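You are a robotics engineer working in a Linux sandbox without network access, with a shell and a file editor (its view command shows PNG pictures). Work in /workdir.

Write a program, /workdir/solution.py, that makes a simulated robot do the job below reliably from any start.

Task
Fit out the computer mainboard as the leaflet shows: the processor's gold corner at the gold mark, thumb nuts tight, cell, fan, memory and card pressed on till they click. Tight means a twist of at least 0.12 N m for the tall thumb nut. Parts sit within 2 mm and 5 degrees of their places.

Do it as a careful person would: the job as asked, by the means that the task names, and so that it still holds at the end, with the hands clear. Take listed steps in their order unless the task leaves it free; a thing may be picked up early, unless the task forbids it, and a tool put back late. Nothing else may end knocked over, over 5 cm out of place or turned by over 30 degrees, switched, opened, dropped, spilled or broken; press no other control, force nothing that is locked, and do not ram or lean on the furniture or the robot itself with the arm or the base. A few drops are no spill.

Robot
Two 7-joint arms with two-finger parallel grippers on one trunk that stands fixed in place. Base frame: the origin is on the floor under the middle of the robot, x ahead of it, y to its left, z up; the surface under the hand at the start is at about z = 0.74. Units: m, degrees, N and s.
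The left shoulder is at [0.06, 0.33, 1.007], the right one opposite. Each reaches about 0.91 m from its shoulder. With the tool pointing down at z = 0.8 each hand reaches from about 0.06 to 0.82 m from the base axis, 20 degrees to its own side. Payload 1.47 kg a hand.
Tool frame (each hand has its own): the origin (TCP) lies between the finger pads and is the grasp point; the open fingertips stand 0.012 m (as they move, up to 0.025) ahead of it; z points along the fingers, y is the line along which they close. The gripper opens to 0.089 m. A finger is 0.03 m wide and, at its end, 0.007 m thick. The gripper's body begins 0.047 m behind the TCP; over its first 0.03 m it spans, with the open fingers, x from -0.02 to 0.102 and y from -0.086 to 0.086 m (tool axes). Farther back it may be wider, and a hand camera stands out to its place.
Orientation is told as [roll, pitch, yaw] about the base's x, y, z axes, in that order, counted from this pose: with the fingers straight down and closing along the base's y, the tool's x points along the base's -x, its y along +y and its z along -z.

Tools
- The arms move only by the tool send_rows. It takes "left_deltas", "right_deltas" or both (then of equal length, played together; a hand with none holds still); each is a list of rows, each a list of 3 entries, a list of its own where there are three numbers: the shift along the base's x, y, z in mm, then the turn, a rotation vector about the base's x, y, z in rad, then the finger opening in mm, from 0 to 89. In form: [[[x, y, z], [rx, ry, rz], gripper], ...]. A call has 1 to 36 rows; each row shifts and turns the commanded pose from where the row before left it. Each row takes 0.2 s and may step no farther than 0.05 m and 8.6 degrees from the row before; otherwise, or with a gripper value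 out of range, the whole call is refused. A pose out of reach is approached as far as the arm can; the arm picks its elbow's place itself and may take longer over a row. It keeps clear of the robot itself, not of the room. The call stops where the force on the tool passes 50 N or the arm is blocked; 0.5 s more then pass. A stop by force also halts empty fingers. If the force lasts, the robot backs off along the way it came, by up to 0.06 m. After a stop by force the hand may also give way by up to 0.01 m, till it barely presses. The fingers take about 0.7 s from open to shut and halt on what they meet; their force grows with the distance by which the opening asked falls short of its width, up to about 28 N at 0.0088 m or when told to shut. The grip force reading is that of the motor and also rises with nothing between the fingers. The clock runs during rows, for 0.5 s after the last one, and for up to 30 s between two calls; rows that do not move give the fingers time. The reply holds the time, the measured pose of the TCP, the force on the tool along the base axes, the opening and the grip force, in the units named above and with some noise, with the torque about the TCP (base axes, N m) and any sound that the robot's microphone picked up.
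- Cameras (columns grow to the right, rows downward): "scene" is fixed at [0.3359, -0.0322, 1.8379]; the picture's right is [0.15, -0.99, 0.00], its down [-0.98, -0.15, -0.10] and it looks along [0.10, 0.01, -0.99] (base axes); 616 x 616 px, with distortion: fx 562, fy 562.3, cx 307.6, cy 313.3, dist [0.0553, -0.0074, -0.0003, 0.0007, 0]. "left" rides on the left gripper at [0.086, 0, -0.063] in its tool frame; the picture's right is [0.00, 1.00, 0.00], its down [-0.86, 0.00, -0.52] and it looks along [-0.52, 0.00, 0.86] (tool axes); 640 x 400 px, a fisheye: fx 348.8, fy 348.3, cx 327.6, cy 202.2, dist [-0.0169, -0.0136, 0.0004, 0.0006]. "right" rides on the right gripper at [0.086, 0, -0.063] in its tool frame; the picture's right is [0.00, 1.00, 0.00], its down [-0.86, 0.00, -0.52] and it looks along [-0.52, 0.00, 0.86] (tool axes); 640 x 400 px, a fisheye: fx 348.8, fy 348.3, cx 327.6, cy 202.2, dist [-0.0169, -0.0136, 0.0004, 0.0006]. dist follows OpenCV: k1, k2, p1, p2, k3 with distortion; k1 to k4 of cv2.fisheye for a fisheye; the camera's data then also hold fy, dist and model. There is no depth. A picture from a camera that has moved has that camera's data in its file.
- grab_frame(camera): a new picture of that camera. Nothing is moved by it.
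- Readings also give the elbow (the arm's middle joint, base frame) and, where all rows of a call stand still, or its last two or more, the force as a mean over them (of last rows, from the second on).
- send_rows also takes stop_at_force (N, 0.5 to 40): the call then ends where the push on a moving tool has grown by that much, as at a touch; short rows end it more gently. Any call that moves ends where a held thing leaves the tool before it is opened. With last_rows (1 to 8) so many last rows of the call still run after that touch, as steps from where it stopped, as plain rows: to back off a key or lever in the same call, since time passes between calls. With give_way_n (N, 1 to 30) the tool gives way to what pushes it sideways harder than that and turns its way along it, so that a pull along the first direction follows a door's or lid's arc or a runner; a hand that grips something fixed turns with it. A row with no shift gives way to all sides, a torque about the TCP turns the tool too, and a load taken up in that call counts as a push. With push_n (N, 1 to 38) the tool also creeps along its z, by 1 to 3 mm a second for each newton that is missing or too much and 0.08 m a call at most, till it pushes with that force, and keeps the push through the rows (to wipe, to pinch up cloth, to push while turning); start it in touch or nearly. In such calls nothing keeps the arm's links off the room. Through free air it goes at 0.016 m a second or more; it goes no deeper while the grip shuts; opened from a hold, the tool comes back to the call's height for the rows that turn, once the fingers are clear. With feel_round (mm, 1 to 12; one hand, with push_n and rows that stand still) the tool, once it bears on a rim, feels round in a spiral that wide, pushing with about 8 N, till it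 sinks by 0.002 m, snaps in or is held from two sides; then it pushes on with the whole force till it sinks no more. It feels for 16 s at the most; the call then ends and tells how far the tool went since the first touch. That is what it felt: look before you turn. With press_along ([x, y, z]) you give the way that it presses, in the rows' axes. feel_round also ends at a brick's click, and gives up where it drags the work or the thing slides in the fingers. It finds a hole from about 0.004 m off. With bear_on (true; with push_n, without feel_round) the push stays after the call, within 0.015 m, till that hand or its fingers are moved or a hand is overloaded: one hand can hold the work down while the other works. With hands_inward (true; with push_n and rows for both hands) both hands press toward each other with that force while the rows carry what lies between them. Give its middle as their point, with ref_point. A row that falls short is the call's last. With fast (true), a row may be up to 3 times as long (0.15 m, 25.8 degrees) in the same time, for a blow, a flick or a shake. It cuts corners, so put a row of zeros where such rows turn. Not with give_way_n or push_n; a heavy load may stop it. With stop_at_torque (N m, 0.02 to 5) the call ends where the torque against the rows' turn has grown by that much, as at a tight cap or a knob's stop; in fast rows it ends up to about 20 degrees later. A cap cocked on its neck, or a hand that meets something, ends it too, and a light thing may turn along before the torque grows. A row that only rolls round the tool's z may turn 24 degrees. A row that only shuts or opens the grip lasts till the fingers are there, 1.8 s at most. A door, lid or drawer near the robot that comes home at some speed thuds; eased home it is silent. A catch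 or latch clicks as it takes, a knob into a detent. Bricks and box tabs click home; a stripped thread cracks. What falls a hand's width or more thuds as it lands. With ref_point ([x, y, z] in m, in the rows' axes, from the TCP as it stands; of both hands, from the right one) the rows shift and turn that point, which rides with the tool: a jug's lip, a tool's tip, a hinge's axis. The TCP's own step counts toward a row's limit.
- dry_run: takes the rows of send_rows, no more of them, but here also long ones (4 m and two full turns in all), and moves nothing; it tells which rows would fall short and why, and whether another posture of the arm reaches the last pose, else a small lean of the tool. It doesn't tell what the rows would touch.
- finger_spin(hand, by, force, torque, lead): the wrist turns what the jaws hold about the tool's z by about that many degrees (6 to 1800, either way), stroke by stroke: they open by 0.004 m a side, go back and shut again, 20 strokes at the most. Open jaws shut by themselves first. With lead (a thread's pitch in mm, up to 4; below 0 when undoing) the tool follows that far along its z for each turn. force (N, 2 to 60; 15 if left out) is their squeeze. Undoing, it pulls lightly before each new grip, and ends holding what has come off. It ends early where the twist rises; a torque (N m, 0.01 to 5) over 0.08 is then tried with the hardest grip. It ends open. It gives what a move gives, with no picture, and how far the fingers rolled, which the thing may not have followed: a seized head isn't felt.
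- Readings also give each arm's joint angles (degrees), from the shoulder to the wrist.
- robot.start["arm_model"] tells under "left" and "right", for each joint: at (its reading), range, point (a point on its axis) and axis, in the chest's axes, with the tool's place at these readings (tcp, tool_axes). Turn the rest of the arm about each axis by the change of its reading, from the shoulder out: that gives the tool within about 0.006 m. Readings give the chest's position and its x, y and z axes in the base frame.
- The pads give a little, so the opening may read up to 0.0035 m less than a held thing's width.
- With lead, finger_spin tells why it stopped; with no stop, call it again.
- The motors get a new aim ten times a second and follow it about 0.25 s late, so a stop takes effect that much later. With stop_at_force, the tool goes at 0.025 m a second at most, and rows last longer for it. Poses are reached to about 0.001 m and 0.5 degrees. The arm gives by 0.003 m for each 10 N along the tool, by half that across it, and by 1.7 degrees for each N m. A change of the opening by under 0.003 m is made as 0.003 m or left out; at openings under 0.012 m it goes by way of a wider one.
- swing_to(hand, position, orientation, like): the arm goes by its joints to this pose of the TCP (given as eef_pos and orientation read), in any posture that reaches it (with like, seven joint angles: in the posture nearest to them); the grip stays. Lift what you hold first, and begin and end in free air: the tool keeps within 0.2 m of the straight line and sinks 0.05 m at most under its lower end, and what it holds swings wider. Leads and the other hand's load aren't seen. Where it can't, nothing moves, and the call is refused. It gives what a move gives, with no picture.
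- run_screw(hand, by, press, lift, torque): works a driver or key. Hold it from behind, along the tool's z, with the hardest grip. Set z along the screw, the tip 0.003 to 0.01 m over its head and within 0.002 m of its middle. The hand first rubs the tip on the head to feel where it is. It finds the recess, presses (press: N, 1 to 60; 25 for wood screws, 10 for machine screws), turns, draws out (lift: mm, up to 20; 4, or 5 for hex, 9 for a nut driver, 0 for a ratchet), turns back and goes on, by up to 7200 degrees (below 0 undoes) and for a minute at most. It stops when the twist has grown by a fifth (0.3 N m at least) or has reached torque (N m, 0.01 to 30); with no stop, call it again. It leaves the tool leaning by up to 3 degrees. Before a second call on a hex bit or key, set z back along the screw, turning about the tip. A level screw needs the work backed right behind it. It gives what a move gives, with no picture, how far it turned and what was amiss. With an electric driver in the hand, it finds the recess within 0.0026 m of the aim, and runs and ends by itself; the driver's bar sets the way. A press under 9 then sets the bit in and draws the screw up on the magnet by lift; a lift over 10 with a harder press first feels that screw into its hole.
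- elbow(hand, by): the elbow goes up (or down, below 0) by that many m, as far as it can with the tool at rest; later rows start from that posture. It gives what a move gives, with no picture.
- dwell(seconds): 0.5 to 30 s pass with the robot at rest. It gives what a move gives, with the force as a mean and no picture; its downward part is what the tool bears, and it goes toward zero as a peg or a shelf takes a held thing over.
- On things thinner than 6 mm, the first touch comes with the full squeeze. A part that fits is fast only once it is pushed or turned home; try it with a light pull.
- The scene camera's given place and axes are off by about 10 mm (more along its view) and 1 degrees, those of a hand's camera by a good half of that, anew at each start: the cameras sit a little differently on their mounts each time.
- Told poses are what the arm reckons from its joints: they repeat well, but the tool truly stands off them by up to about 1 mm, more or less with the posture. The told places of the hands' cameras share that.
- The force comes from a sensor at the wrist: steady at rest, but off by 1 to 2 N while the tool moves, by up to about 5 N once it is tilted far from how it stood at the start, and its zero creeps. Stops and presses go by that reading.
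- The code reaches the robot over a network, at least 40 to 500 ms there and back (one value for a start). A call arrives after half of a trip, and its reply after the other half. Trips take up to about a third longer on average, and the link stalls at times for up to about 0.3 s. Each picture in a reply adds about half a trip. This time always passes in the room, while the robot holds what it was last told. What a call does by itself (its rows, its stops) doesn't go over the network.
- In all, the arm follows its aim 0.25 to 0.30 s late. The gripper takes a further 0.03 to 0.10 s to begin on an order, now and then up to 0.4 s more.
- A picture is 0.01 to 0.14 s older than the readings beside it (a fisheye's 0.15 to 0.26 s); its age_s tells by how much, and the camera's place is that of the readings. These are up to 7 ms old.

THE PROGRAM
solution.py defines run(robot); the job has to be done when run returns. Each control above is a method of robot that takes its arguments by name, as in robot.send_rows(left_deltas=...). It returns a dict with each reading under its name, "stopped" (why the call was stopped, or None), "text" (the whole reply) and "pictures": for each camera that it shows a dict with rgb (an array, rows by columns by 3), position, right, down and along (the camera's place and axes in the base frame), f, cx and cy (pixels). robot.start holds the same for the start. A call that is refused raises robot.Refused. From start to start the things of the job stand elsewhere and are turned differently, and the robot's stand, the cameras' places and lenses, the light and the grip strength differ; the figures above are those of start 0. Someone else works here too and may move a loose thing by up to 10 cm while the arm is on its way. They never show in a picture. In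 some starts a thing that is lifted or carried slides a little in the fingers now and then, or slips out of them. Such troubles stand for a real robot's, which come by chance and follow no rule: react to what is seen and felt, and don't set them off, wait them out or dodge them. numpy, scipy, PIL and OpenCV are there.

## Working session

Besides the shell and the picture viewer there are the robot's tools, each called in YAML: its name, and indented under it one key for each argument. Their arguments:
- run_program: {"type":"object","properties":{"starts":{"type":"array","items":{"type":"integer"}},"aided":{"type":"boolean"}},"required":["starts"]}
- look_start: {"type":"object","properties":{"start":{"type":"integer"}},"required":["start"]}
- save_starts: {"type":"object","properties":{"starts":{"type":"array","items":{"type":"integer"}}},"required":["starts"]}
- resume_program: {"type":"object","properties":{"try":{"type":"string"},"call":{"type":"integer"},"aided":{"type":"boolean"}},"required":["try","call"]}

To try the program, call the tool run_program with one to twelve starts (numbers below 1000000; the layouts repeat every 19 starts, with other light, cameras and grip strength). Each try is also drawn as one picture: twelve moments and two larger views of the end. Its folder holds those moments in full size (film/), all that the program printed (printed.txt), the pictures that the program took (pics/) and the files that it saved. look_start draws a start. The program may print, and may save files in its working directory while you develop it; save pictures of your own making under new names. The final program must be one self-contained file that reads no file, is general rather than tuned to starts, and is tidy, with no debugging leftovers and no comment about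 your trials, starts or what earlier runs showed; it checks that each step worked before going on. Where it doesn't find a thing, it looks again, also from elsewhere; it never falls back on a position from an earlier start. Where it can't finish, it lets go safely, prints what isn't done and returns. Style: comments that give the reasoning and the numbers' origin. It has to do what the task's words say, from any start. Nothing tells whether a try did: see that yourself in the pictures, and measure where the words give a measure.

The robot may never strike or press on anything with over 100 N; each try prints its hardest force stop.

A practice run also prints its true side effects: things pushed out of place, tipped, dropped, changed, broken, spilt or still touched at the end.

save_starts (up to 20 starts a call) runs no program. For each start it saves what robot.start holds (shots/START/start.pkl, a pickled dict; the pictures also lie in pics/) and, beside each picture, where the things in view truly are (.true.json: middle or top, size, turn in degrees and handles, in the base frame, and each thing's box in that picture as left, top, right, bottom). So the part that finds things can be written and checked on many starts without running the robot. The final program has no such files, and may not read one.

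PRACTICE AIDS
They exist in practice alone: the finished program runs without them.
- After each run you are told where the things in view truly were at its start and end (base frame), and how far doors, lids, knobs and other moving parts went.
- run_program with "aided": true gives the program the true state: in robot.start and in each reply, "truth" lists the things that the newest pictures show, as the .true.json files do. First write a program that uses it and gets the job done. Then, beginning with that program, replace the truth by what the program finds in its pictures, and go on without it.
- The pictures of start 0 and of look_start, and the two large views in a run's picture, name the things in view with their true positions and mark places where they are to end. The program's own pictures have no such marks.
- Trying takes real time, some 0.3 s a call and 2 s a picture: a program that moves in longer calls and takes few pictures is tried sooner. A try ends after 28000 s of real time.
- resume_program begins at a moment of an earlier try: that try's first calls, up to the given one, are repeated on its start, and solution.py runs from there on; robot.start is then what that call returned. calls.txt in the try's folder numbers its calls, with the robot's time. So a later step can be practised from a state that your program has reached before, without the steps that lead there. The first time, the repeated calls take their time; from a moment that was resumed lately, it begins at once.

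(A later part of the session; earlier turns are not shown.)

```bash
cd /workdir && python3 sm.py 34
```

```text
== 034_start0 
  #104 DROP memory stick at [ 679.9 -180.9 774.5] SLIP#106 +stick 
  #166 DROP memory stick at [ 683.3 -179.6 774.7] SLIP#168 stage noway nohold noway nohold noway oth nohold nowayx2 SLIP#347 SLIP#370 stage noway +stick 
  END left: {'processor': 1, 'cell': 1, 'spacer': 4, 'heat sink': 1, 'thumb nut': 4, 'fan': 1, 'card': 1} calls 473 1324 s wall, 224 s cpu 259 MB
== 034_start1 
  #104 DROP memory stick at [ 681.5 -193.9 774.1] SLIP#106 SLIP#151 +stick 
  #224 DROP memory stick at [446.5 -79. 778.6] SLIP#226 SLIP#284 gonex5 nohold oth #996 GIVEUP(memory stick could not be fitted)
   
  END left: {'processor': 1, 'cell': 1, 'spacer': 4, 'heat sink': 1, 'thumb nut': 4, 'fan': 1, 'card': 1} calls 998 2926 s wall, 1100 s cpu 262 MB
== 034_start2 
  #104 DROP memory stick at [ 740.9 -135.8 773.7] SLIP#106 +stick gone 
  #241 DROP memory stick at [ 743.7 -133.1 781.9] SLIP#243 stage SLIP#262 +stick 
  END left: {'processor': 1, 'cell': 1, 'spacer': 4, 'heat sink': 1, 'thumb nut': 4, 'fan': 1, 'card': 1} calls 349 1076 s wall, 196 s cpu 259 MB
== 034_start3 
  #104 DROP memory stick at [ 639.3 -184.1 774.2] SLIP#106 +stick 
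  #167 DROP memory stick at [ 644.1 -181.2 779.8] SLIP#169 stage nohold oth noholdx2 oth nohold oth nohold oth nohold gone nohold oth nohold oth gone nohold +stick 
  END left: {'processor': 1, 'cell': 1, 'spacer': 4, 'heat sink': 1, 'thumb nut': 4, 'fan': 1, 'card': 1} calls 938 2085 s wall, 532 s cpu 265 MB
== 034_start4 
  #105 DROP memory stick at [ 683.4 -157. 774.8] SLIP#107 +stick 
  #168 DROP memory stick at [ 681.2 -149.2 781.6] SLIP#170 stage slid stage othx3 noholdx2 +stick 
  END left: {'processor': 1, 'cell': 1, 'spacer': 4, 'heat sink': 1, 'thumb nut': 4, 'fan': 1, 'card': 1} calls 644 1372 s wall, 148 s cpu 214 MB
== 034_start5 
  #104 DROP memory stick at [ 659.7 -103.4 773.6] SLIP#106 SLIP#122 +stick 
  #182 DROP memory stick at [656.7 -62.2 774.9] SLIP#184 stage SLIP#268 gonex2 #746 GIVEUP(memory stick could not be fitted)
   
  END left: {'processor': 1, 'cell': 1, 'spacer': 4, 'heat sink': 1, 'thumb nut': 4, 'fan': 1, 'card': 1} calls 748 2530 s wall, 974 s cpu 260 MB
== 034_start6 
  #104 DROP memory stick at [646.2 -72.1 774.2] SLIP#106 +stick 
  #169 DROP memory stick at [645. -79. 780.4] SLIP#171 +stick 
  END left: {'processor': 1, 'cell': 1, 'spacer': 4, 'heat sink': 1, 'thumb nut': 4, 'fan': 1, 'card': 1} calls 245 781 s wall, 111 s cpu 251 MB
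== 034_start7 
  #104 DROP memory stick at [ 735.5 -145.9 774.2] SLIP#106 stage +stick oth 
  #222 DROP memory stick at [ 732.3 -197.5 774. ] SLIP#224 +stick 
  END left: {'processor': 1, 'cell': 1, 'spacer': 4, 'heat sink': 1, 'thumb nut': 4, 'fan': 1, 'card': 1} calls 276 801 s wall, 97 s cpu 204 MB
== 034_start8 
  #104 DROP memory stick at [ 644.3 -132.2 774.8] SLIP#106 +stick 
  #166 DROP memory stick at [ 648.7 -127.8 782.6] SLIP#168 stage noholdx2 oth nohold +stick 
  END left: {'processor': 1, 'cell': 1, 'spacer': 4, 'heat sink': 1, 'thumb nut': 4, 'fan': 1, 'card': 1} calls 359 1075 s wall, 177 s cpu 202 MB
== 034_start9 
  #104 DROP memory stick at [ 686.1 -107.3 773.2] SLIP#106 stage +stick 
  #217 DROP memory stick at [687.2 -62.9 774.5] SLIP#219 stage nohold +stick 
  END left: {'processor': 1, 'cell': 1, 'spacer': 4, 'heat sink': 1, 'thumb nut': 4, 'fan': 1, 'card': 1} calls 339 988 s wall, 116 s cpu 204 MB
== 034_start10 
  #104 DROP memory stick at [ 738. -111.4 773.6] SLIP#106 +stick oth 
  #172 DROP memory stick at [ 744.4 -110.1 770.9] SLIP#174 +stick 
  END left: {'processor': 1, 'cell': 1, 'spacer': 4, 'heat sink': 1, 'thumb nut': 4, 'fan': 1, 'card': 1} calls 246 829 s wall, 114 s cpu 203 MB
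== 034_start11 
  #104 DROP memory stick at [ 623. -188.6 773.8] SLIP#106 +stick 
  #219 DROP memory stick at [ 609. -156.7 774.1] SLIP#221 +stick 
  END left: {'processor': 1, 'cell': 1, 'spacer': 4, 'heat sink': 1, 'thumb nut': 4, 'fan': 1, 'card': 1} calls 274 769 s wall, 89 s cpu 199 MB
```

```bash
cd /workdir && G='^@' W=190 ./lg 34_0 | awk '/DROP/{n++} n>=2' | grep -v '@ board' | head -90
```

```text
@ DROP memory stick at [683.3 -179.6 774.7]
@ setback the memory stick has slipped out of the fingers
@ PRINT the memory stick has slipped out of the fingers; trying again
@ seek memory stick [683.3 -180.7 831.2]
@ note True memory stick [683.5 -179.3 764.] yaw 96.8 tilt 121.3 share 0.84 ev 175 rest 2
@ PLAN memory stick [685.3 -193.5 755.3] right CLUTCH(M w31 c0.0) STAGE cost 17.9 to [62.3 -242.4 4.1] 10s 15:22:47
@ pick_up
@ examine memory stick [683.4 -179.3 764.7] yaw 97.2 tilt 121.7 share 0.82 ev 339 rest 2 moved [-0.1 0.1 0.5] 3s
@ hold True 6.9 of 30.8 [-0.4 -0. -0.7]
@ put_down
@ load1 [1.5 -0. 0.1] [-0. -1.1 -0.] 5/101 foot [63.8 -240.9 48.8] yaw 142.1 tilt 121.3 
@ release [62.5 -241.9 5.2] yaw 140.3 tilt 121.3
@ seek memory stick [380.4 -60.2 752.9]
@ setback the right arm has no free way
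@ note True memory stick [373.6 -59.9 740.1] yaw -128.1 tilt 7.1 share 0.77 ev 57 rest 1
@ PLAN memory stick [375. -58.4 756.7] left g44(F w7 c0.5) cost 6.9 to [73. 21.4 1.] 0s 15:24:06
@ pick_up
@ examine memory stick [377.1 -62.7 741.7] yaw -128.2 tilt 6.7 share 0.46 ev 50 rest 1 moved [3.7 -3.3 1.6] 4s
@ hold False 1.5 of 6.8 
@ release 
@ setback the fingers did not get hold of the memory stick
@ PRINT the fingers did not get hold of the memory stick; trying again
@ seek memory stick [378.7 -61.7 758.3]
@ setback the right arm has no free way
@ note True memory stick [373.2 -61. 740.1] yaw -128.1 tilt 7.1 share 0.70 ev 47 rest 1
@ PLAN memory stick [374.5 -59.4 756.7] right g66(F w7 c0.5) cost 8.0 to [73. 21.4 1.] 0s 15:24:58
@ pick_up
@ examine memory stick [377.3 -61.3 736.] yaw -128.3 tilt 2.4 share 0.59 ev 108 rest 1 moved [3.5 -1.7 -3.9] 2s
@ hold False 1.2 of 6.8 
@ release 
@ setback the fingers did not get hold of the memory stick
@ PRINT the fingers did not get hold of the memory stick; trying again
@ seek memory stick [378. -61. 752.8]
@ setback the right arm has no free way
@ note True memory stick [341.9 -37.6 740.] yaw 51.9 tilt 7.0 share 0.47 ev 15 rest 1
@ PLAN memory stick [343.2 -36. 756.6] right g44(F w7 c0.5) cost 6.8 to [73. 21.4 1.] 0s 15:25:28
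@ pick_up
@ examine memory stick [379.7 -63.4 737.4] yaw -128.2 tilt 2.2 share 0.62 ev 65 rest 1 moved [36.4 -26.8 -2.5] 4s
@ setback the memory stick lies otherwise than it seemed
@ PRINT the memory stick lies otherwise than it seemed; trying again
@ PLAN memory stick [379.6 -62.8 754.2] left g44(F w7 c0.5) cost 8.4 to [73. 21.4 1.] 0s 15:25:48
@ pick_up
@ examine memory stick [378.2 -62.4 738.3] yaw -128.2 tilt 2.8 share 0.54 ev 109 rest 1 moved [-1.5 1.2 0.8] 5s
@ hold False 1.2 of 6.8 
@ release 
@ setback the fingers did not get hold of the memory stick
@ PRINT the fingers did not get hold of the memory stick; trying again
@ seek memory stick [378.1 -61.6 755.]
@ setback the right arm has no free way
@ note True memory stick [371.1 -65.3 743.7] yaw -128.3 tilt 13.4 share 0.70 ev 47 rest 1
@ PLAN NUDGE memory stick [371.1 -65.3 743.7] yaw -128.3 tilt 13.4 share 0.70 ev 47 rest 1 1s
@ nudge
@ examine memory stick [375.5 -67.2 737.7] yaw -128.7 tilt 7.0 share 0.47 ev 48 rest 1 moved [1.7 -1.1 -5.6] 4s
@ PLAN NUDGE memory stick [375.5 -67.2 737.7] yaw -128.7 tilt 7.0 share 0.47 ev 48 rest 1 1s
@ nudge
@ seek memory stick [376.6 -65.5 754.4]
@ setback the right arm has no free way
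@ note True memory stick [401. -33.3 743.5] yaw -67.6 tilt 90.0 share 0.54 ev 46 rest 2
@ PLAN memory stick [390.6 -46.4 743.5] left g108(O w34 c0.0) > g50(F w7 c1.2) cost 8.7 to [73. 21.4 1.] 0s 15:27:25
@ pick_up
@ examine memory stick [401.5 -33.1 743.5] yaw 144.6 tilt 90.0 share 0.55 ev 123 rest 2 moved [0.5 0.2 0.] 4s
@ hold True 33.9 of 33.5 [-0.3 -0. -0.6]
@ hand_over
@ load1 [0. -0.1 -0.] [0. 0. 0.1] 72/160 foot [-2.4 -231.2 62.4] yaw -1.5 tilt 45.2 
@ load2 [-0.4 -0. 0.3] [-0. -0.2 -0.] 68/160 foot [-2.3 -231.6 62.2] yaw -1.8 tilt 45.1 
@ hold True 6.9 of 6.8 [-1.2 0. -0.]
@ release [-2. -231.5 62.1] yaw -1.9 tilt 45.1
@ load2 [-0.2 -0.1 -0.] [0.1 0.2 0.1] 53/84 foot [-2.3 -232.2 62.1] yaw -1.9 tilt 45.0 
@ insert
@ show_load
@ load2 [-0.3 0.1 0.4] [-0.1 -0.2 0.] 51/84 foot [46.2 -180.9 54.6] yaw -2.0 tilt 0.3 
@ load1 [0.3 0. 0.2] [0. -1.9 -0.1] 65/84 foot [73.3 20.4 39.6] yaw -0.1 tilt 2.1 
@ load1 [-0.1 0. 0.1] [-0. -0.4 -0.] 67/84 foot [73. 20.6 22.5] yaw -0.0 tilt 0.5 
@ lowered False [73.4 22.1 11.1] yaw 0.2 tilt 0.2
@ setback the memory stick has slipped out of the fingers
@ PRINT the memory stick has slipped out of the fingers; trying again
@ seek memory stick [651.7 -51.6 794.4]
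@ note True memory stick [653.3 -84.7 772.5] yaw 6.3 tilt 93.5 share 0.66 ev 158 rest 6B
@ find_on_board memory stick True 53s
@ PLAN memory stick [657. -68.5 771.5] right g175(M w34 c1.3) STAGE cost 21.4 to [73.5 -234.7 -13.2] 9s 15:30:30
@ pick_up
@ examine memory stick [653. -84.8 772.1] yaw -0.4 tilt 92.3 share 0.60 ev 219 rest 6B moved [-0.2 -0.1 -0.1] 2s
@ hold True 33.9 of 33.5 [0.2 0. -1.6]
@ setback the memory stick has slipped out of the fingers
@ PRINT the memory stick has slipped out of the fingers; trying again
@ seek memory stick [656.7 -68.7 791.]
@ note True memory stick [654.3 -85.7 771.1] yaw -8.4 tilt 90.9 share 0.60 ev 140 rest 6B
@ find_on_board memory stick True 35s
@ PLAN memory stick [658.3 -69.4 770.8] right g174(O w34 c1.3) STAGE cost 24.5 to [73.5 -234.7 -13.2] 3s 15:32:16
@ pick_up
```

```bash
cd /workdir && cat > st.sh <<'E'
#!/bin/bash
# st.sh RUN_START fromDrop : compact story
G='^@' W=${W:-150} ./lg $1 | awk -v k=$2 '/DROP/{n++} n>=k' | grep -v -E '@ (board|PRINT|pick_up|release $|load|show_load|press from|lowered|insert|nudge|put_down|hand_over)' | sed -e 's/memory stick/stk/g; s/the fingers did not get hold of the/NOHOLD/; s/lies otherwise than it seemed/OTHERWISE/; s/has slipped out of the fingers/SLIPPED/; s/ 1[5-9]:[0-9:]*$//; s/ 2[0-3]:[0-9:]*$//; s/^@ //; s/share //; s/setback //' | sed -n "${3:-1},${4:-70}p"
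E
chmod +x st.sh; ./st.sh 34_3 2 1 75
```

```text
DROP stk at [644.1 -181.2 779.8]
the stk SLIPPED
seek stk [641.6 -164.8 816.4]
note True stk [645.7 -187.7 755.3] yaw 99.4 tilt 110.4 0.83 ev 171 rest 3
PLAN stk [643.1 -172.2 749.4] right CLUTCH(M w33 c0.0) STAGE cost 22.9 to [-3.2 -294.5 -1.5] 10s
examine stk [646.1 -187.8 754.9] yaw 98.0 tilt 109.9 0.79 ev 321 rest 3 moved [0.3 -0.1 -0.2] 2s
hold True 6.6 of 32.8 [-1.1 0. 3.1]
release [-3.6 -294.7 -0.2] yaw -167.8 tilt 109.9
seek stk [339.8 40.4 750.5]
find stk False 2s
find_on_board stk False 27s
survey 11
note True stk [339.1 40.9 737.4] yaw -80.2 tilt 0.8 0.52 ev 82 rest 1
PLAN stk [339. 41.2 754.1] right g44(F w7 c0.5) cost 5.2 to [73. 21.4 1.] 30s
examine stk [338.6 40.5 738.6] yaw -80.4 tilt 2.1 0.46 ev 94 rest 1 moved [0.2 -0.7 1.2] 5s
hold False 1.0 of 6.8 
NOHOLD stk
seek stk [339.2 40.5 755.3]
find stk False 2s
note True stk [335.9 41.7 745.8] yaw 99.2 tilt 17.5 0.45 ev 12 rest 6B
PLAN stk [338.1 37.2 761.8] left CLUTCH(S w14 c0.0) STAGE cost 32.7 to [-23. -300.1 -10.8] 9s
examine stk [338.3 41.2 736.8] yaw -80.3 tilt 2.5 0.58 ev 75 rest 1 moved [0.9 3.9 -8.2] 4s
the stk OTHERWISE
PLAN stk [339. 41.1 753.5] right g66(F w7 c0.5) cost 7.1 to [73. 21.4 1.] 0s
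examine stk [338.4 40.9 736.7] yaw -80.3 tilt 2.3 0.49 ev 89 rest 1 moved [0.1 -0.1 -0.1] 4s
hold False 1.0 of 6.8 
NOHOLD stk
seek stk [339.1 41. 753.4]
find stk False 3s
find_on_board stk False 23s
survey 11
note True stk [338.4 41.3 738.6] yaw -80.3 tilt 0.6 0.50 ev 77 rest 1
PLAN stk [338.4 41.4 755.4] right g44(F w7 c0.5) cost 8.2 to [73. 21.4 1.] 25s
examine stk [338.4 41. 738.4] yaw -80.3 tilt 1.5 0.45 ev 88 rest 1 moved [0.5 -0.4 -0.3] 4s
hold False 1.0 of 6.8 
NOHOLD stk
seek stk [338.9 41. 755.1]
find stk False 2s
find_on_board stk False 54s
survey 11
note True stk [339.4 41.6 737.3] yaw -80.3 tilt 1.2 0.51 ev 81 rest 1
PLAN NUDGE stk [339.4 41.6 737.3] yaw -80.3 tilt 1.2 0.51 ev 81 rest 1 57s
examine stk [339.4 41.8 738.3] yaw -80.5 tilt 0.8 0.50 ev 98 rest 1 moved [0.1 0.1 1.] 4s
PLAN NUDGE stk [339.4 41.8 738.3] yaw -80.5 tilt 0.8 0.50 ev 98 rest 1 1s
seek stk [339.2 41.7 755.1]
note True stk [344.8 36.1 741.9] yaw 103.3 tilt 5.7 0.44 ev 15 rest 1
PLAN stk [345.7 37.4 758.6] right g44(F w7 c0.5) cost 9.8 to [73. 21.4 1.] 0s
examine stk [359.1 39.8 734.4] yaw -78.4 tilt 2.6 0.56 ev 55 rest 1 moved [12.9 3. -7.5] 3s
the stk OTHERWISE
PLAN stk [358.6 40.4 751.1] right g44(F w7 c0.5) cost 5.6 to [73. 21.4 1.] 0s
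examine stk [358.1 41.7 738.9] yaw -78.5 tilt 1.3 0.46 ev 69 rest 1 moved [-0.2 1.1 4.5] 4s
hold False 1.0 of 6.8 
NOHOLD stk
seek stk [358.5 41.5 755.7]
note True stk [338.8 37.5 743.4] yaw 101.9 tilt 10.9 0.56 ev 23 rest 1
PLAN stk [340.7 35. 759.9] left g52(F w7 c1.8) cost 10.8 to [73. 21.4 1.] 0s
examine stk [358.1 41. 739.] yaw -78.1 tilt 1.4 0.61 ev 49 rest 1 moved [16.9 6.2 -4.1] 4s
the stk OTHERWISE
PLAN stk [357.7 41.1 755.7] right g66(F w7 c0.5) cost 7.1 to [73. 21.4 1.] 0s
examine stk [358.4 41.2 737.9] yaw -78.2 tilt 2.1 0.52 ev 81 rest 1 moved [0.1 0.2 -1.1] 3s
hold False 1.0 of 6.8 
NOHOLD stk
seek stk [357.8 41.3 754.6]
note True stk [339.3 38. 743.5] yaw 101.9 tilt 10.9 0.55 ev 23 rest 1
PLAN stk [341. 35.3 759.9] left g52(F w7 c1.8) cost 10.9 to [73. 21.4 1.] 0s
examine stk [357.7 41.5 738.9] yaw -77.8 tilt 0.5 0.61 ev 50 rest 1 moved [16.6 6.3 -4.2] 4s
the stk OTHERWISE
PLAN stk [357.5 41.6 755.7] right g44(F w7 c0.5) cost 8.1 to [73. 21.4 1.] 0s
examine stk [357.2 41.3 737.2] yaw -77.9 tilt 1.9 0.53 ev 96 rest 1 moved [0.2 -0.1 -1.8] 4s
hold False 1.0 of 6.8 
NOHOLD stk
seek stk [357.7 41.5 753.9]
note True stk [342.1 38.4 743.1] yaw 102.0 tilt 11.2 0.54 ev 22 rest 1
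PLAN NUDGE stk [342.1 38.4 743.1] yaw 102.0 tilt 11.2 0.54 ev 22 rest 1 1s
the stk is not where it was
```

```bash
cd /workdir && ./st.sh 34_1 2 1 60; echo; ./st.sh 34_5 2 1 50
```

```text
DROP stk at [446.5 -79. 778.6]
the stk SLIPPED
seek stk [444.4 -61.6 819.1]
note True stk [446.8 -86.3 748.9] yaw 96.9 tilt 99.1 0.63 ev 98 rest 3
PLAN stk [443.9 -70. 746.3] left g158(O w34 c0.0) > g72(F w7 c1.2) cost 14.6 to [73. 21.4 1.] 1s
examine stk [446.7 -86.7 749.1] yaw 99.1 tilt 98.8 0.59 ev 156 rest 3 moved [-0.1 -0.3 0.3] 4s
hold True 33.9 of 33.5 [0.5 0. -0.6]
hold True 6.9 of 6.8 [0.7 0. -0.6]
release [-51.6 -220.4 61.3] yaw 180.0 tilt 45.4
the stk SLIPPED
seek stk [640.7 -106.1 787.7]
note True stk [704. -107.3 744.6] yaw 83.6 tilt 5.2 0.55 ev 24 rest 4B
find_on_board stk True 30s
PLAN NUDGE stk [704. -107.3 744.6] yaw 83.6 tilt 5.2 0.55 ev 24 rest 4B 5s
the stk is not where it was
seek stk [702.6 -107.9 761.3]
note True stk [664.7 -78.2 796.3] yaw 117.0 tilt 3.8 0.42 ev 9 rest 4B
find_on_board stk True 28s
PLAN stk [663.6 -78.6 813.] right g66(F w7 c0.5) cost 6.3 to [73. 21.4 1.] 0s
the stk is not where it was
seek stk [663.6 -78.6 813.]
find_on_board stk False 24s
find stk False 0s
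find_on_board stk False 26s
survey 11
find stk False 0s
note True stk [679.6 -105.6 774.1] yaw 86.5 tilt 24.5 0.55 ev 25 rest 4B
find_on_board stk True 23s
PLAN stk [672.7 -106.5 789.4] right g44(F w7 c0.5) cost 7.3 to [73. 21.4 1.] 49s
the stk is not where it was
seek stk [672.7 -106.5 789.4]
find_on_board stk False 19s
find stk False 0s
find_on_board stk False 45s
survey 11
find stk False 0s
note True stk [636.6 -109.1 765.] yaw -89.8 tilt 26.9 0.68 ev 83 rest 4B
find_on_board stk True 44s
PLAN NUDGE stk [636.6 -109.1 765.] yaw -89.8 tilt 26.9 0.68 ev 83 rest 4B 90s
examine stk [636.4 -108.2 766.] yaw -89.5 tilt 24.1 0.69 ev 129 rest 4B moved [0. 0.2 1.3] 1s
PLAN NUDGE stk [636.4 -108.2 766.] yaw -89.5 tilt 24.1 0.69 ev 129 rest 4B 1s
seek stk [637.2 -101.4 781.3]
note True stk [715. -108.1 756.4] yaw 88.4 tilt 1.4 0.63 ev 31 rest 4B
find_on_board stk True 22s
PLAN stk [715.1 -108.5 773.1] right g66(F w7 c0.5) cost 10.6 to [73. 21.4 1.] 0s
the stk is not where it was
seek stk [715.1 -108.5 773.1]
note True stk [632.3 -85.3 749.4] yaw 90.0 tilt 147.2 0.52 ev 22 rest 5B
find_on_board stk True 22s
find_on_board stk False 23s
survey 11
find stk False 0s
note True stk [636.1 -108.9 766.7] yaw -89.9 tilt 27.0 0.64 ev 89 rest 4B
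find_on_board stk True 41s
PLAN NUDGE stk [636.1 -108.9 766.7] yaw -89.9 tilt 27.0 0.64 ev 89 rest 4B 72s
examine stk [636.5 -108.3 765.7] yaw -89.7 tilt 25.2 0.69 ev 144 rest 4B moved [0.3 0. -0.8] 1s
PLAN NUDGE stk [636.5 -108.3 765.7] yaw -89.7 tilt 25.2 0.69 ev 144 rest 4B 1s
seek stk [637. -101.2 780.9]
note True stk [637.7 -90.4 803.5] yaw 90.1 tilt 153.7 0.86 ev 114 rest 5B
find_on_board stk True 42s

DROP stk at [656.7 -62.2 774.9]
the stk SLIPPED
seek stk [656.6 -64. 831.8]
note True stk [656.7 -64.6 750.3] yaw -72.7 tilt 82.4 0.59 ev 97 rest 2
PLAN stk [657.5 -81.2 752.5] left g128(S w34 c0.0) STAGE cost 23.1 to [11.5 187.8 -12.8] 11s
examine stk [656.9 -64.3 752.4] yaw -89.8 tilt 84.5 0.55 ev 178 rest 2 moved [-0. 0.2 1.5] 6s
hold True 34.0 of 33.5 [0.3 0. -1.4]
release [11.2 187.7 -12.2] yaw 135.5 tilt 90.0
seek stk [380.1 119.8 744.1]
note True stk [396.4 120. 743.2] yaw -179.3 tilt 90.0 0.47 ev 61 rest 2
PLAN stk [379.7 120. 743.2] right g98(O w34 c0.0) > g72(F w7 c1.2) cost 10.4 to [73. 21.4 1.] 0s
examine stk [396.5 120.1 743.2] yaw 88.3 tilt 90.0 0.58 ev 182 rest 2 moved [0.1 0.1 0.] 2s
hold True 34.0 of 33.5 [-0.9 0. -0.4]
hold True 6.8 of 6.8 [-0.6 0. 0.2]
release [-125.1 177.8 62.5] yaw 3.3 tilt 45.0
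the stk SLIPPED
seek stk [567.4 170.8 783.7]
note True stk [597.4 164.6 741.3] yaw 88.3 tilt 2.1 0.53 ev 24 rest 4B
find_on_board stk True 25s
PLAN NUDGE stk [597.4 164.6 741.3] yaw 88.3 tilt 2.1 0.53 ev 24 rest 4B 6s
examine stk [601. 164.4 746.] yaw 88.1 tilt 7.9 0.53 ev 24 rest 4B moved [1.2 -0.1 4.6] 2s
PLAN NUDGE stk [601. 164.4 746.] yaw 88.1 tilt 7.9 0.53 ev 24 rest 4B 5s
seek stk [598.8 165.1 762.5]
note True stk [565.9 172.5 763.5] yaw 86.5 tilt 27.6 0.79 ev 131 rest 4B
find_on_board stk True 23s
PLAN NUDGE stk [565.9 172.5 763.5] yaw 86.5 tilt 27.6 0.79 ev 131 rest 4B 2s
examine stk [566. 172.5 763.4] yaw 86.4 tilt 27.5 0.79 ev 132 rest 4B moved [0. -0. -0.] 1s
PLAN NUDGE stk [566. 172.5 763.4] yaw 86.4 tilt 27.5 0.79 ev 132 rest 4B 2s
seek stk [565.5 164.8 778.3]
note True stk [573.1 172.7 745.] yaw -88.2 tilt 32.7 0.56 ev 39 rest 5B
find_on_board stk True 32s
PLAN NUDGE stk [573.1 172.7 745.] yaw -88.2 tilt 32.7 0.56 ev 39 rest 5B 4s
examine stk [566.1 173.1 764.] yaw 86.7 tilt 28.9 0.79 ev 152 rest 6B moved [-4.8 0.9 19.5] 1s
PLAN NUDGE stk [566.1 173.1 764.] yaw 86.7 tilt 28.9 0.79 ev 152 rest 6B 1s
seek stk [565.6 165. 778.6]
note True stk [567.2 173. 741.1] yaw 85.9 tilt 3.1 0.59 ev 58 rest 4B
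find_on_board stk True 21s
PLAN NUDGE stk [567.2 173. 741.1] yaw 85.9 tilt 3.1 0.59 ev 58 rest 4B 3s
examine stk [567.4 172.9 741.2] yaw 85.9 tilt 3.1 0.53 ev 71 rest 4B moved [0.2 0. 0.1] 2s
PLAN NUDGE stk [567.4 172.9 741.2] yaw 85.9 tilt 3.1 0.53 ev 71 rest 4B 3s
seek stk [566.7 172.3 757.9]
note True stk [566.3 171.9 739.3] yaw 85.9 tilt 2.5 0.66 ev 70 rest 4B
find_on_board stk True 22s
PLAN NUDGE stk [566.3 171.9 739.3] yaw 85.9 tilt 2.5 0.66 ev 70 rest 4B 5s
the stk is not where it was
seek stk [566.2 171.1 756.1]
find_on_board stk False 28s
find stk False 0s
find_on_board stk False 23s
survey 11
```

```bash
cd /workdir && W=230 ./lg 34_0 | awk '/^#33[5-9] |^#34[0-8] /{f=1} /^#349/{f=0} f' | tail -24; echo; W=230 ./lg 34_1 | awk '/^#27[5-9] /{f=1} /^#285/{f=0} f'; echo;  W=230 ./lg 34_5 | awk '/^#259 /{f=1} /^#269/{f=0} f'
```

```text
#335 R 3 [-0.3 -0.3 5.6] g0.0 -> [449.8,-30.5,871.0] [0.2,4.0,180.0] F [0.7,0.0,-1.2] T [-0.03,0.09,-0.02] o6.9 27.7 
#336 R swing -> [653.2,-50.6,869.8] [0.0,3.9,-178.2] F [0.4,-0.1,-1.1] T [-0.02,0.05,-0.01] o6.9 27.8 
#337 R 3 [0. 0. -20.] g0.0 -> [652.6,-51.5,850.4] [0.0,3.9,-178.2] F [0.8,-0.1,-1.1] T [-0.01,0.11,-0.01] o6.9 27.7 
@ board [629.1 21. 756.3] yaw -88.2 tilt 0.0 0.85 of 489 [0.1 -0.4 -0.1 -0. -0. -0.]
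@ load1 [0.3 0. 0.2] [0. -1.9 -0.1] 65/84 foot [73.3 20.4 39.6] yaw -0.1 tilt 2.1 
#339 R 3 [-1. -0.4 -13.] 2deg g0.0 -> [651.8,-51.4,837.6] [0.2,6.0,-178.2] F [0.9,-0.2,-1.2] T [0.0,0.12,-0.01] o6.9 27.4 
#340 R 3 [-0.1 0.1 -4.8] g0.0 -> [651.1,-51.5,833.7] [-0.3,6.0,-178.2] F [0.5,0.0,-1.2] T [-0.03,0.06,-0.01] o6.9 27.3 
@ board [628.9 21.1 756.6] yaw -88.2 tilt 0.0 0.84 of 444 [-0.2 0. 0.2 -0. -0. 0.]
@ load1 [-0.1 0. 0.1] [-0. -0.4 -0.] 67/84 foot [73. 20.6 22.5] yaw -0.0 tilt 0.5 
#342 R 3 [0.4 0.3 -4.5] g0.0 -> [651.8,-50.9,828.7] [0.2,6.1,-178.2] F [0.5,-0.1,-1.0] T [-0.01,0.07,-0.02] o6.9 28.0 
#343 R 3 [-0.3 -0.3 -2.5] g0.0 -> [651.9,-50.6,826.4] [0.1,6.6,-178.2] F [0.7,-0.6,-1.2] T [0.07,0.09,0.0] o6.9 27.9 
#344 R 11 [-0.4 -0.6 -5.7] g0.0 {'F': 4} -> [652.1,-51.8,822.3] [-0.2,6.5,-177.9] F [1.7,0.0,1.7] T [0.03,0.19,-0.03] o6.9 27.3 
@ lowered False [73.4 22.1 11.1] yaw 0.2 tilt 0.2
#345 R 5 [0.9 -0.1 8.8] g0.0 -> [652.7,-52.3,829.6] [-0.1,6.5,-177.9] F [0.5,-0.1,-1.1] T [-0.01,0.05,-0.02] o6.9 27.7 
#346 R 3 [-0.6 0.6 9.] g0.0 -> [652.3,-51.1,838.5] [-0.1,6.6,-177.9] F [0.8,-0.1,-1.0] T [-0.01,0.1,-0.01] o6.9 27.8 
#347 R 3 [-0.8 -0.1 -5.3] g0.0 -> [650.8,-51.6,832.3] [0.0,6.0,-178.3] F [0.6,-0.3,-1.0] T [0.01,0.08,-0.01] o0.0 22.6 ['stopped in row 2 (right hand): the held thing left the tool'] 
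@ setback the memory stick has slipped out of the fingers
@ PRINT the memory stick has slipped out of the fingers; trying again
@ seek memory stick [651.7 -51.6 794.4]
#348 R swing -> [329.4,-320.4,980.6] [0.1,0.0,-179.8] F [0.7,-0.3,-0.5] T [0.02,0.1,-0.01] o0.0 22.9 

#275 R 3 [0. 0. 4.5] g0.0 -> [449.5,-29.9,869.5] [0.0,4.4,-179.9] F [0.1,-0.4,-1.1] T [0.08,0.01,-0.01] o6.9 24.8 
#276 R swing -> [641.8,-108.0,868.8] [0.0,4.0,0.1] F [0.5,-0.3,-0.8] T [0.05,0.06,-0.02] o6.9 24.6 
#277 R 3 [0.1 0. -20.] g0.0 -> [642.2,-107.9,849.5] [0.0,3.9,0.0] F [0.4,-0.4,-0.6] T [0.08,0.05,-0.02] o6.9 25.0 
@ board [618. -34.5 756.5] yaw -89.9 tilt 0.0 0.88 of 478 [0.2 0.4 0.1 0. 0. -0.]
@ load1 [-0.8 0.1 -0.] [-0.1 -0.4 0.2] 22/38 foot [73.4 22.3 40.1] yaw -0.2 tilt 0.6 
#279 R 3 [-0.4 0.3 -13.] g0.0 -> [641.3,-107.4,836.3] [0.2,4.6,0.0] F [0.6,-0.4,-0.7] T [0.08,0.06,-0.03] o6.9 24.8 
#280 R 3 [0.5 -0.2 -4.9] g0.0 -> [642.5,-108.1,831.8] [-0.3,4.3,0.5] F [0.3,-0.4,-0.7] T [0.08,0.03,-0.02] o6.9 24.9 
@ board [618. -34.5 756.5] yaw -90.0 tilt 0.0 0.87 of 464 [0. -0.1 0.1 0. 0. -0.]
@ load1 [-0.8 0. -0.] [-0. -0.4 -0.] 22/38 foot [73.8 23.3 22.3] yaw 0.4 tilt 0.7 
#282 R 3 [-1.4 0.4 -4.4] 1deg g0.0 -> [641.0,-107.7,827.2] [0.2,4.6,0.0] F [0.5,-0.4,-0.7] T [0.08,0.07,-0.03] o6.9 24.3 
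#283 R 3 [0.1 0. -2.8] g0.0 -> [640.8,-107.3,824.3] [0.4,5.3,0.1] F [0.4,-0.5,-0.6] T [0.1,0.06,-0.03] o6.9 24.9 
#284 R 10 [0.3 -0.4 -5.4] 1deg g0.0 {'F': 4} -> [642.3,-106.2,823.9] [0.0,4.8,0.1] F [0.6,-0.9,0.1] T [0.16,0.06,-0.02] o0.0 18.8 ['stopped in row 6 (right hand): the force on the tool passed its limit at 50 N (the readings are fr
@ setback the memory stick has slipped out of the fingers
@ PRINT the memory stick has slipped out of the fingers; trying again
@ seek memory stick [640.7 -106.1 787.7]

#259 L 3 [-0.3 0.1 5.5] g0.0 -> [449.3,30.2,870.2] [-0.1,3.9,-180.0] F [0.3,-0.4,-0.4] T [0.05,0.02,0.02] o6.8 26.8 
#260 L swing -> [565.5,170.2,870.7] [-0.2,3.8,176.3] F [0.3,-0.4,-0.4] T [0.05,0.02,0.02] o6.8 27.0 
#261 L 3 [0. 0. -20.] g0.0 -> [566.1,170.4,850.6] [-0.1,3.8,176.3] F [0.1,-0.4,-0.5] T [0.05,0.0,0.02] o6.8 26.6 
@ board [583.2 96. 756.6] yaw 86.1 tilt 0.0 0.87 of 538 [-0.2 -0.4 0.2 -0. -0. -0.2]
@ load1 [-0.7 0.1 0.] [-0. -0.5 0.1] 20/36 foot [73.2 21.7 39.7] yaw 0.0 tilt 0.3 
#263 L 3 [0.6 -0.3 -12.7] g0.0 -> [566.2,170.2,838.1] [0.1,4.1,176.3] F [0.3,-0.4,-0.5] T [0.05,0.03,0.02] o6.8 26.6 
#264 L 3 [-0.1 0.1 -5.2] g0.0 -> [566.0,170.4,832.8] [0.1,4.1,176.3] F [0.3,-0.4,-0.5] T [0.06,0.02,0.02] o6.8 26.9 
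@ board [583. 95.7 756.5] yaw 86.1 tilt 0.0 0.88 of 523 [-0.2 -0.3 0.1 0. 0. -0.]
@ load1 [-0.6 0. 0.] [0. -0.4 0.] 23/36 foot [73.2 22.2 21.9] yaw -0.0 tilt 0.4 
#266 L 3 [0.4 -0.4 -3.9] g0.0 -> [566.8,170.2,828.5] [-0.3,4.4,176.3] F [0.2,-0.2,-0.3] T [0.03,0.01,0.02] o6.8 26.9 
#267 L 3 [-0.4 -0.2 -2.6] g0.0 -> [565.8,169.5,825.9] [0.0,4.7,176.3] F [0.2,-0.1,-0.5] T [0.02,0.01,0.02] o6.8 26.8 
#268 L 10 [0.6 0.5 -5.5] g0.0 {'F': 4} -> [567.1,170.8,821.4] [0.0,4.7,176.3] F [0.1,-0.1,-0.1] T [0.0,0.0,0.02] o0.0 21.2 ['stopped in row 8 (left hand): the held thing left the tool'] 
@ setback the memory stick has slipped out of the fingers
@ PRINT the memory stick has slipped out of the fingers; trying again
@ seek memory stick [567.4 170.8 783.7]
```

```bash
cd /workdir && sed -n 262,272p runs/034_start5/calls.txt | cut -c1-200; cat slips.py; python3 slips.py 2>&1 | tail -40; cat rec.py | head -50
```

```text
262 501.5 s grab_frame
263 502.9 s send_rows
264 504.2 s send_rows
265 504.4 s grab_frame
266 505.8 s send_rows
267 507.1 s send_rows
268 509.1 s send_rows
269 510.4 s send_rows
270 512.1 s swing_to
271 513.4 s send_rows
272 513.6 s grab_frame
import re,glob,sys
for f in sorted(glob.glob('runs/0*_start*/log.txt')):
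    L=[re.sub(r'\s+',' ',l) for l in open(f).read().split('\n')]; inj=False; phase=''; hold=0; sw=0
    for i,l in enumerate(L):
        if l.startswith('@ PLAN'): inj=False
        if l.startswith('@ DROP'): inj=True
        m=re.match(r'@ (pick_up|hand_over|put_down|insert|show_load|press from|lowered)',l)
        if m: phase=m.group(1)
        if l.startswith('@ hold True'): hold=i
        if l.startswith('@ setback') and 'slipped' in l and not inj:
            calls=[x for x in L[hold:i] if x.startswith('#') and ' pic' not in x]
            nxt=next((x for x in L[i:i+80] if x.startswith('@ note True')),'')
            m=re.search(r'-> \[([^\]]*)\]',calls[-1]) if calls else None
            print(f.split('/')[1][:12],l.split('the ')[1].split(' has')[0][:9],phase,len(calls),'swing' if calls and 'swing' in calls[-1] else '',m.group(1) if m else '','|',re.sub(r' share.*? rest',' r',nxt[12:])[:75].split(' TRUE')[0].split('[',1)[-1])
023_start1 cell insert 4 swing 579.8, 148.3, 834.9 | 576.5 170. 744.8] yaw -0.0 tilt 0.1 r 1
024_start105 spacer show_load 62  732.0, 40.9, 825.4 | 675.8 33.3 762. ] yaw 101.7 tilt 86.2 r 4B
024_start105 thumb nut pick_up 2  818.9, 363.2, 815.7 | 824.2 347.5 740.7] yaw 0.5 tilt 6.5 r 3
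024_start109 cell insert 7  561.5, 161.3, 798.7 | 552.8 165.6 759.9] yaw 0.0 tilt 1.2 r 2B
024_start110 heat sink pick_up 1  397.2, -238.3, 798.3 |  397.3 -238.7 740.5] yaw 54.6 tilt 0.1 r 1
024_start110 thumb nut pick_up 2  711.9, 186.7, 814.3 | 741. 127.7 740.8] yaw 0.3 tilt 1.4 r 3
024_start112 spacer pick_up 2  692.9, 103.4, 832.7 | 694.9 101.8 756.2] yaw -0.3 tilt 3.1 r 3B
024_start112 thumb nut hand_over 3 swing 480.0, 15.7, 855.0 |  644.2 -137. 773.7] yaw -139.7 tilt 92.0 r 4B
024_start113 spacer insert 3 swing 586.1, 350.8, 832.3 | 548.8 385.4 744.6] yaw 0.7 tilt 2.0 r 1
024_start97 cell insert 3  607.6, 290.6, 825.9 | 642.4 35.8 770.8] yaw -0.2 tilt 7.6 r 2B
025_start109 cell hand_over 1  420.2, 24.6, 905.4 | 350.4 -84.1 740.9] yaw -0.1 tilt 6.5 r 1
026_start200 thumb nut pick_up 2  682.4, 288.1, 812.4 | 689.2 291.3 740.5] yaw 1.2 tilt 7.2 r 3
026_start200 thumb nut hand_over 3  820.9, 354.2, 875.2 | 839.9 381.5 745.3] yaw -119.0 tilt 85.0 r 2
026_start205 spacer insert 9  638.9, 22.4, 800.5 | 639.1 22.3 756.4] yaw 0.2 tilt 0.0 r 3B
026_start207 thumb nut hand_over 4 swing 423.6, 23.4, 839.1 | 409.5 58.5 744.4] yaw -97.2 tilt 83.5 r 2
026_start208 cell pick_up 1  560.3, 340.4, 793.7 | 520.1 307.8 754.1] yaw -179.7 tilt 93.6 r 3
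028_start192 processor pick_up 1  607.1, 200.2, 797.6 | 601. 200. 750.4] yaw -90.4 tilt 0.0 r 1
030_start213 spacer put_down 8 swing 504.5, 133.0, 860.4 | 490.9 166.3 746. ] yaw 92.5 tilt 90.0 r 4B
031_start229 spacer insert 3 swing 584.7, 183.7, 835.6 | 574.1 217.1 743.8] yaw 0.6 tilt 0.0 r 1
031_start229 thumb nut pick_up 2  754.7, 152.1, 816.4 | 773.4 160. 745.7] yaw -164.9 tilt 79.7 r 2
031_start229 thumb nut pick_up 1  762.7, 157.6, 792.2 | 775.8 162. 744.6] yaw -163.6 tilt 80.4 r 2
031_start240 card pick_up 2  749.0, -360.1, 817.8 |  695.4 -370.5 741.9] yaw 158.8 tilt 88.0 r 2
034_start0 memory st lowered 23  650.8, -51.6, 832.3 | 653.3 -84.7 772.5] yaw 6.3 tilt 93.5 r 6B
034_start0 memory st pick_up 1  699.0, -77.9, 808.0 | 654.3 -85.7 771.1] yaw -8.4 tilt 90.9 r 6B
034_start1 memory st show_load 25 swing 449.2, -30.5, 865.0 | 448.6 -75.8 746.6] yaw -88.2 tilt 90.0 r 3
034_start1 memory st show_load 20  642.3, -106.2, 823.9 |  704. -107.3 744.6] yaw 83.6 tilt 5.2 r 4B
034_start2 memory st put_down 4 swing 583.5, -9.5, 849.4 | 485.1 34.2 749.1] yaw 146.6 tilt 121.5 r 5B
034_start5 memory st pick_up 1  656.1, -62.8, 813.6 | 656. -59.8 743.9] yaw -88.3 tilt 3.4 r 1
034_start5 memory st show_load 21  567.1, 170.8, 821.4 | 597.4 164.6 741.3] yaw 88.3 tilt 2.1 r 4B
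import pickle,numpy as np,time
def log(*a):
    with open('log.txt','a') as f: print(*a,file=f)
class Rec:
    """logs the calls of a development run"""
    def __init__(s,robot):
        s.r=robot; s.Refused=robot.Refused; s.start=dict(robot.start); s.n=0; s.pics=0; s.truth=robot.start.get('truth')
        if 'arm_model' not in s.start:
            st=pickle.load(open('/workdir/shots/0/start.pkl','rb')); s.start['arm_model']=st['arm_model']; log('no arm model')
    def __getattr__(s,k):
        f=getattr(s.r,k)
        def call(**kw):
            s.n+=1; t=time.time()
            try: r=f(**kw)
            except s.Refused as e: log('#%d'%s.n,k,'REFUSED',e); raise
            if r.get('truth'): s.truth=r['truth']
            if k=='grab_frame': log('#%d'%s.n,'pic',kw['camera']); return r
            n=kw.get('hand') or ('left' if 'left_deltas' in kw else 'right'); rows=kw.get(n+'_deltas')
            arg={a:b for a,b in kw.items() if 'deltas' not in a and a not in('hand','position','orientation','like')}
            what='%d rows %s %.0fdeg g%.1f'%(len(rows),np.round(np.sum([x[0] for x in rows],0),1),np.degrees(np.linalg.norm(np.sum([x[1] for x in rows],0))),rows[-1][2]) if rows else ''
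            extra=[l for l in r['text'].split('\n') if l and not l.startswith(('left_','right_','chest','clock','stops so','left joints','right joints'))]
            extra=[l.replace('the force on the tool changed by as much as was asked','FORCE').split('; the commanded pose')[0] for l in extra]
            if n+'_eef_pos' in r:
                log('#%d t=%.0f'%(s.n,r['clock']),n[0].upper(),k[:5],what,arg or '','->',np.round(np.array(r[n+'_eef_pos'])*1000,1).tolist(),r[n+'_orientation'],'F',r[n+'_ft_force'],'T',r[n+'_wrist_torque'],'o%.1f'%(r[n+'_opening']*1000),r[n+'_finger_force'],'q',np.round(r[n+'_joint angles']).astype(int).tolist(),extra or '','(%.1fs)'%(time.time()-t))
            else: log('#%d'%s.n,k,extra)
            return r
        return call
```

```bash
cd /workdir && cat > solution.py <<'E'
import numpy as np
def run(robot):
    def show(tag,r): print(tag,np.round(np.array(r['left_eef_pos'])*1000,1),r['left_ft_force'],r['left_wrist_torque'],r['left_opening'],r['stopped'])
    robot.grab_frame(camera='left')
    for k in range(4): show('still',robot.send_rows(left_deltas=[[[0,0,0],[0,0,0],0]]*10))
    robot.grab_frame(camera='left')
    for k in range(8):
        r=robot.send_rows(left_deltas=[[[0.075,0.06,-0.69],[0,0,0],0]]+[[[0,0,0],[0,0,0],0]]*2); show('down',r)
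        if k in (3,5,7): robot.grab_frame(camera='left')
        if r['left_opening']<0.003: break
    robot.grab_frame(camera='left')
E
```

```text
(no output)
```

resume_program:
  try: "034_start5"
  call: 267

```text
start 5: the program ran to its end; ended at 525 s after 13 calls; force stops 0; side effects: mb memory0 is still touched; picture: runs/035_start5/film.png
truly, at the start (base frame, m): computer mainboard middle [0.583, 0.095, 0.761], turned 86.0 degrees; processor middle [0.56, 0.305, 0.753], turned -90.0 degrees; finned heat sink middle [0.38, -0.037, 0.759], turned -39.0 degrees; nylon spacer middle [0.497, 0.242, 0.746], turned 135.0 degrees; nylon spacer middle [0.592, 0.455, 0.75], turned -160.0 degrees; nylon spacer middle [0.494, 0.392, 0.746], turned -54.0 degrees; nylon spacer middle [0.396, 0.262, 0.746], turned 52.0 degrees; coin cell middle [0.56, 0.39, 0.753], turned -90.0 degrees; tall thumb nut middle [0.821, 0.373, 0.747], turned 72.0 degrees; tall thumb nut middle [0.743, 0.324, 0.749], turned 149.0 degrees; tall thumb nut middle [0.663, 0.306, 0.752], turned 54.0 degrees; tall thumb nut middle [0.753, 0.202, 0.748], turned -47.0 degrees; square fan middle [0.494, -0.227, 0.747], turned -58.0 degrees; memory stick middle [0.656, -0.062, 0.761], turned -89.0 degrees; memory stick middle [0.657, -0.104, 0.761], turned -89.0 degrees; network card middle [0.738, -0.22, 0.751], turned 16.0 degrees
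truly, at the end (base frame, m): computer mainboard middle [0.583, 0.095, 0.761], turned 86.0 degrees; processor middle [0.56, 0.305, 0.753], turned -90.0 degrees; finned heat sink middle [0.38, -0.037, 0.759], turned -39.0 degrees; nylon spacer middle [0.497, 0.242, 0.746], turned 135.0 degrees; nylon spacer middle [0.592, 0.455, 0.75], turned -160.0 degrees; nylon spacer middle [0.494, 0.392, 0.746], turned -54.0 degrees; nylon spacer middle [0.396, 0.262, 0.746], turned 52.0 degrees; coin cell middle [0.56, 0.39, 0.753], turned -90.0 degrees; tall thumb nut middle [0.821, 0.373, 0.747], turned 72.0 degrees; tall thumb nut middle [0.743, 0.324, 0.749], turned 149.0 degrees; tall thumb nut middle [0.663, 0.306, 0.752], turned 54.0 degrees; tall thumb nut middle [0.753, 0.202, 0.748], turned -47.0 degrees; square fan middle [0.494, -0.227, 0.747], turned -58.0 degrees; memory stick middle [0.564, 0.167, 0.781], turned 88.0 degrees; memory stick middle [0.565, 0.151, 0.774], turned 86.0 degrees; network card middle [0.738, -0.219, 0.751], turned 17.0 degrees
still [566.  169.7 825.8] [0.3, -0.3, -0.4] [0.04, 0.03, 0.02] 0.0068 None
still [566.  169.7 825.8] [0.3, -0.6, -0.4] [0.08, 0.02, 0.03] 0.0068 None
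still [566.  169.7 825.8] [0.4, -0.1, -0.4] [0.01, 0.05, 0.02] 0.0068 None
still [566.  169.7 825.8] [0.2, -0.4, -0.4] [0.05, 0.01, 0.02] 0.0068 None
down [566.  169.7 825.8] [0.3, -0.2, -0.4] [0.02, 0.03, 0.02] 0.0068 None
down [566.6 170.6 825. ] [0.3, -0.2, -0.5] [0.02, 0.02, 0.02] 0.0068 None
down [566.6 170.6 825. ] [0.1, -0.4, -0.2] [0.04, 0.0, 0.02] 0.0068 None
down [566.7 170.3 823.5] [-0.2, -0.3, -0.2] [0.02, 0.01, 0.02] 0.0068 None
down [567.  170.2 823.2] [0.5, -0.5, 1.0] [0.02, -0.03, 0.03] 0.0 stopped in row 3 (left hand): the held thing left the tool; the commanded pose is now the measured one
```

```bash
cd /workdir && ls runs/035_start5/pics | tail -12; python3 - <<'E'
import cv2,glob,numpy as np
F=sorted(glob.glob('runs/035_start5/pics/*left.png'))[-4:]
print(F)
I=[cv2.imread(f) for f in F]
while len(I)<4: I.append(I[0]*0)
cv2.imwrite('/tmp/s.png',np.vstack([np.hstack(I[:2]),np.hstack(I[2:])]))
E
```

```text
308_left.json
308_left.png
314_left.json
314_left.png
319_left.json
319_left.png
321_left.json
321_left.png
['runs/035_start5/pics/308_left.png', 'runs/035_start5/pics/314_left.png', 'runs/035_start5/pics/319_left.png', 'runs/035_start5/pics/321_left.png']
```

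View /tmp/s.png

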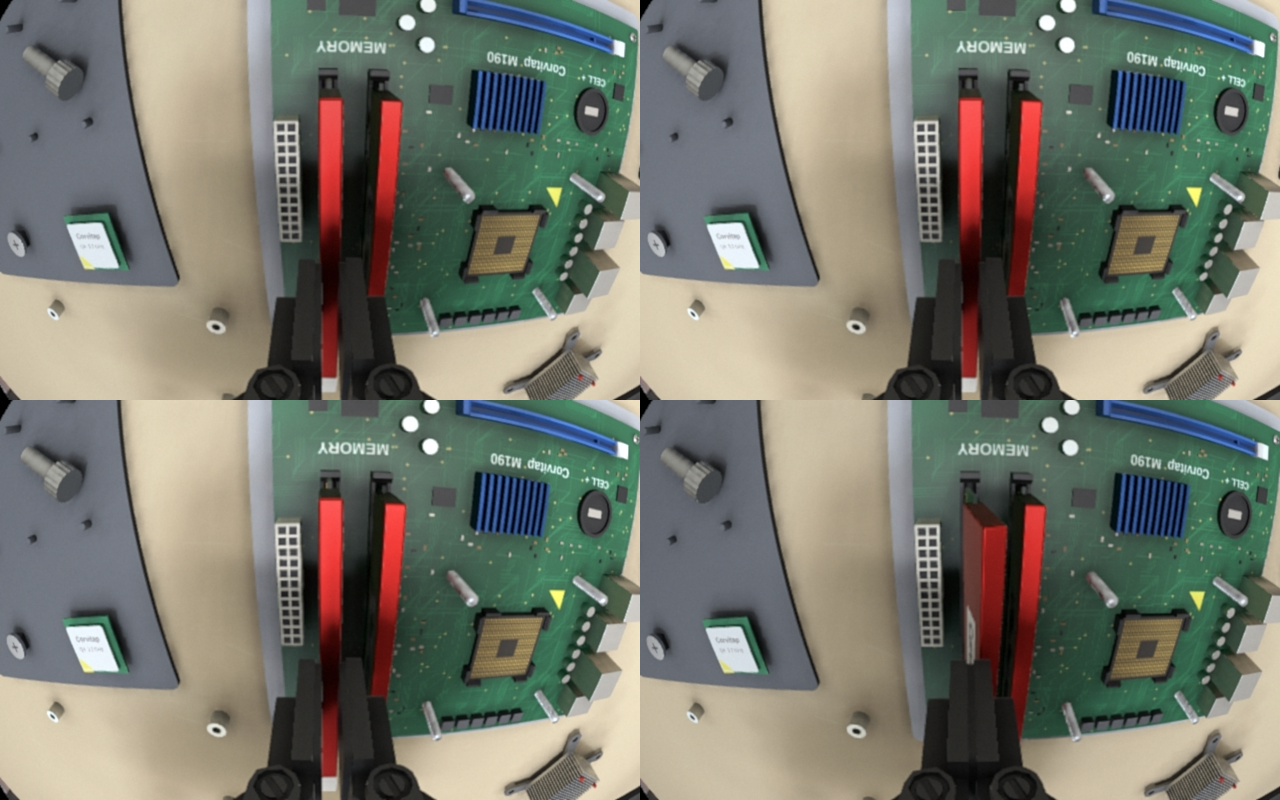

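```bash
cd /workdir && cat > solution.py <<'E'
import numpy as np
def run(robot):
    def show(tag,r): print(tag,np.round(np.array(r['left_eef_pos'])*1000,1),r['left_ft_force'],r['left_wrist_torque'],r['left_opening'],r['left_finger_force'],r['stopped'])
    Z=[[[0,0,0],[0,0,0],0]]
    show('up',robot.send_rows(left_deltas=[[[0,0,3],[0,0,0],0]]*8+Z*2))
    r=robot.send_rows(left_deltas=[[[0,0,-3],[0,0,0],0]]*8+Z*2); show('back',r)
    for k in range(10):
        if r['left_opening']<0.003: break
        r=robot.send_rows(left_deltas=[[[0.075,0.06,-0.69],[0,0,0],0]]+Z*2); show('down',r)
    robot.grab_frame(camera='left')
E
```

```text
(no output)
```

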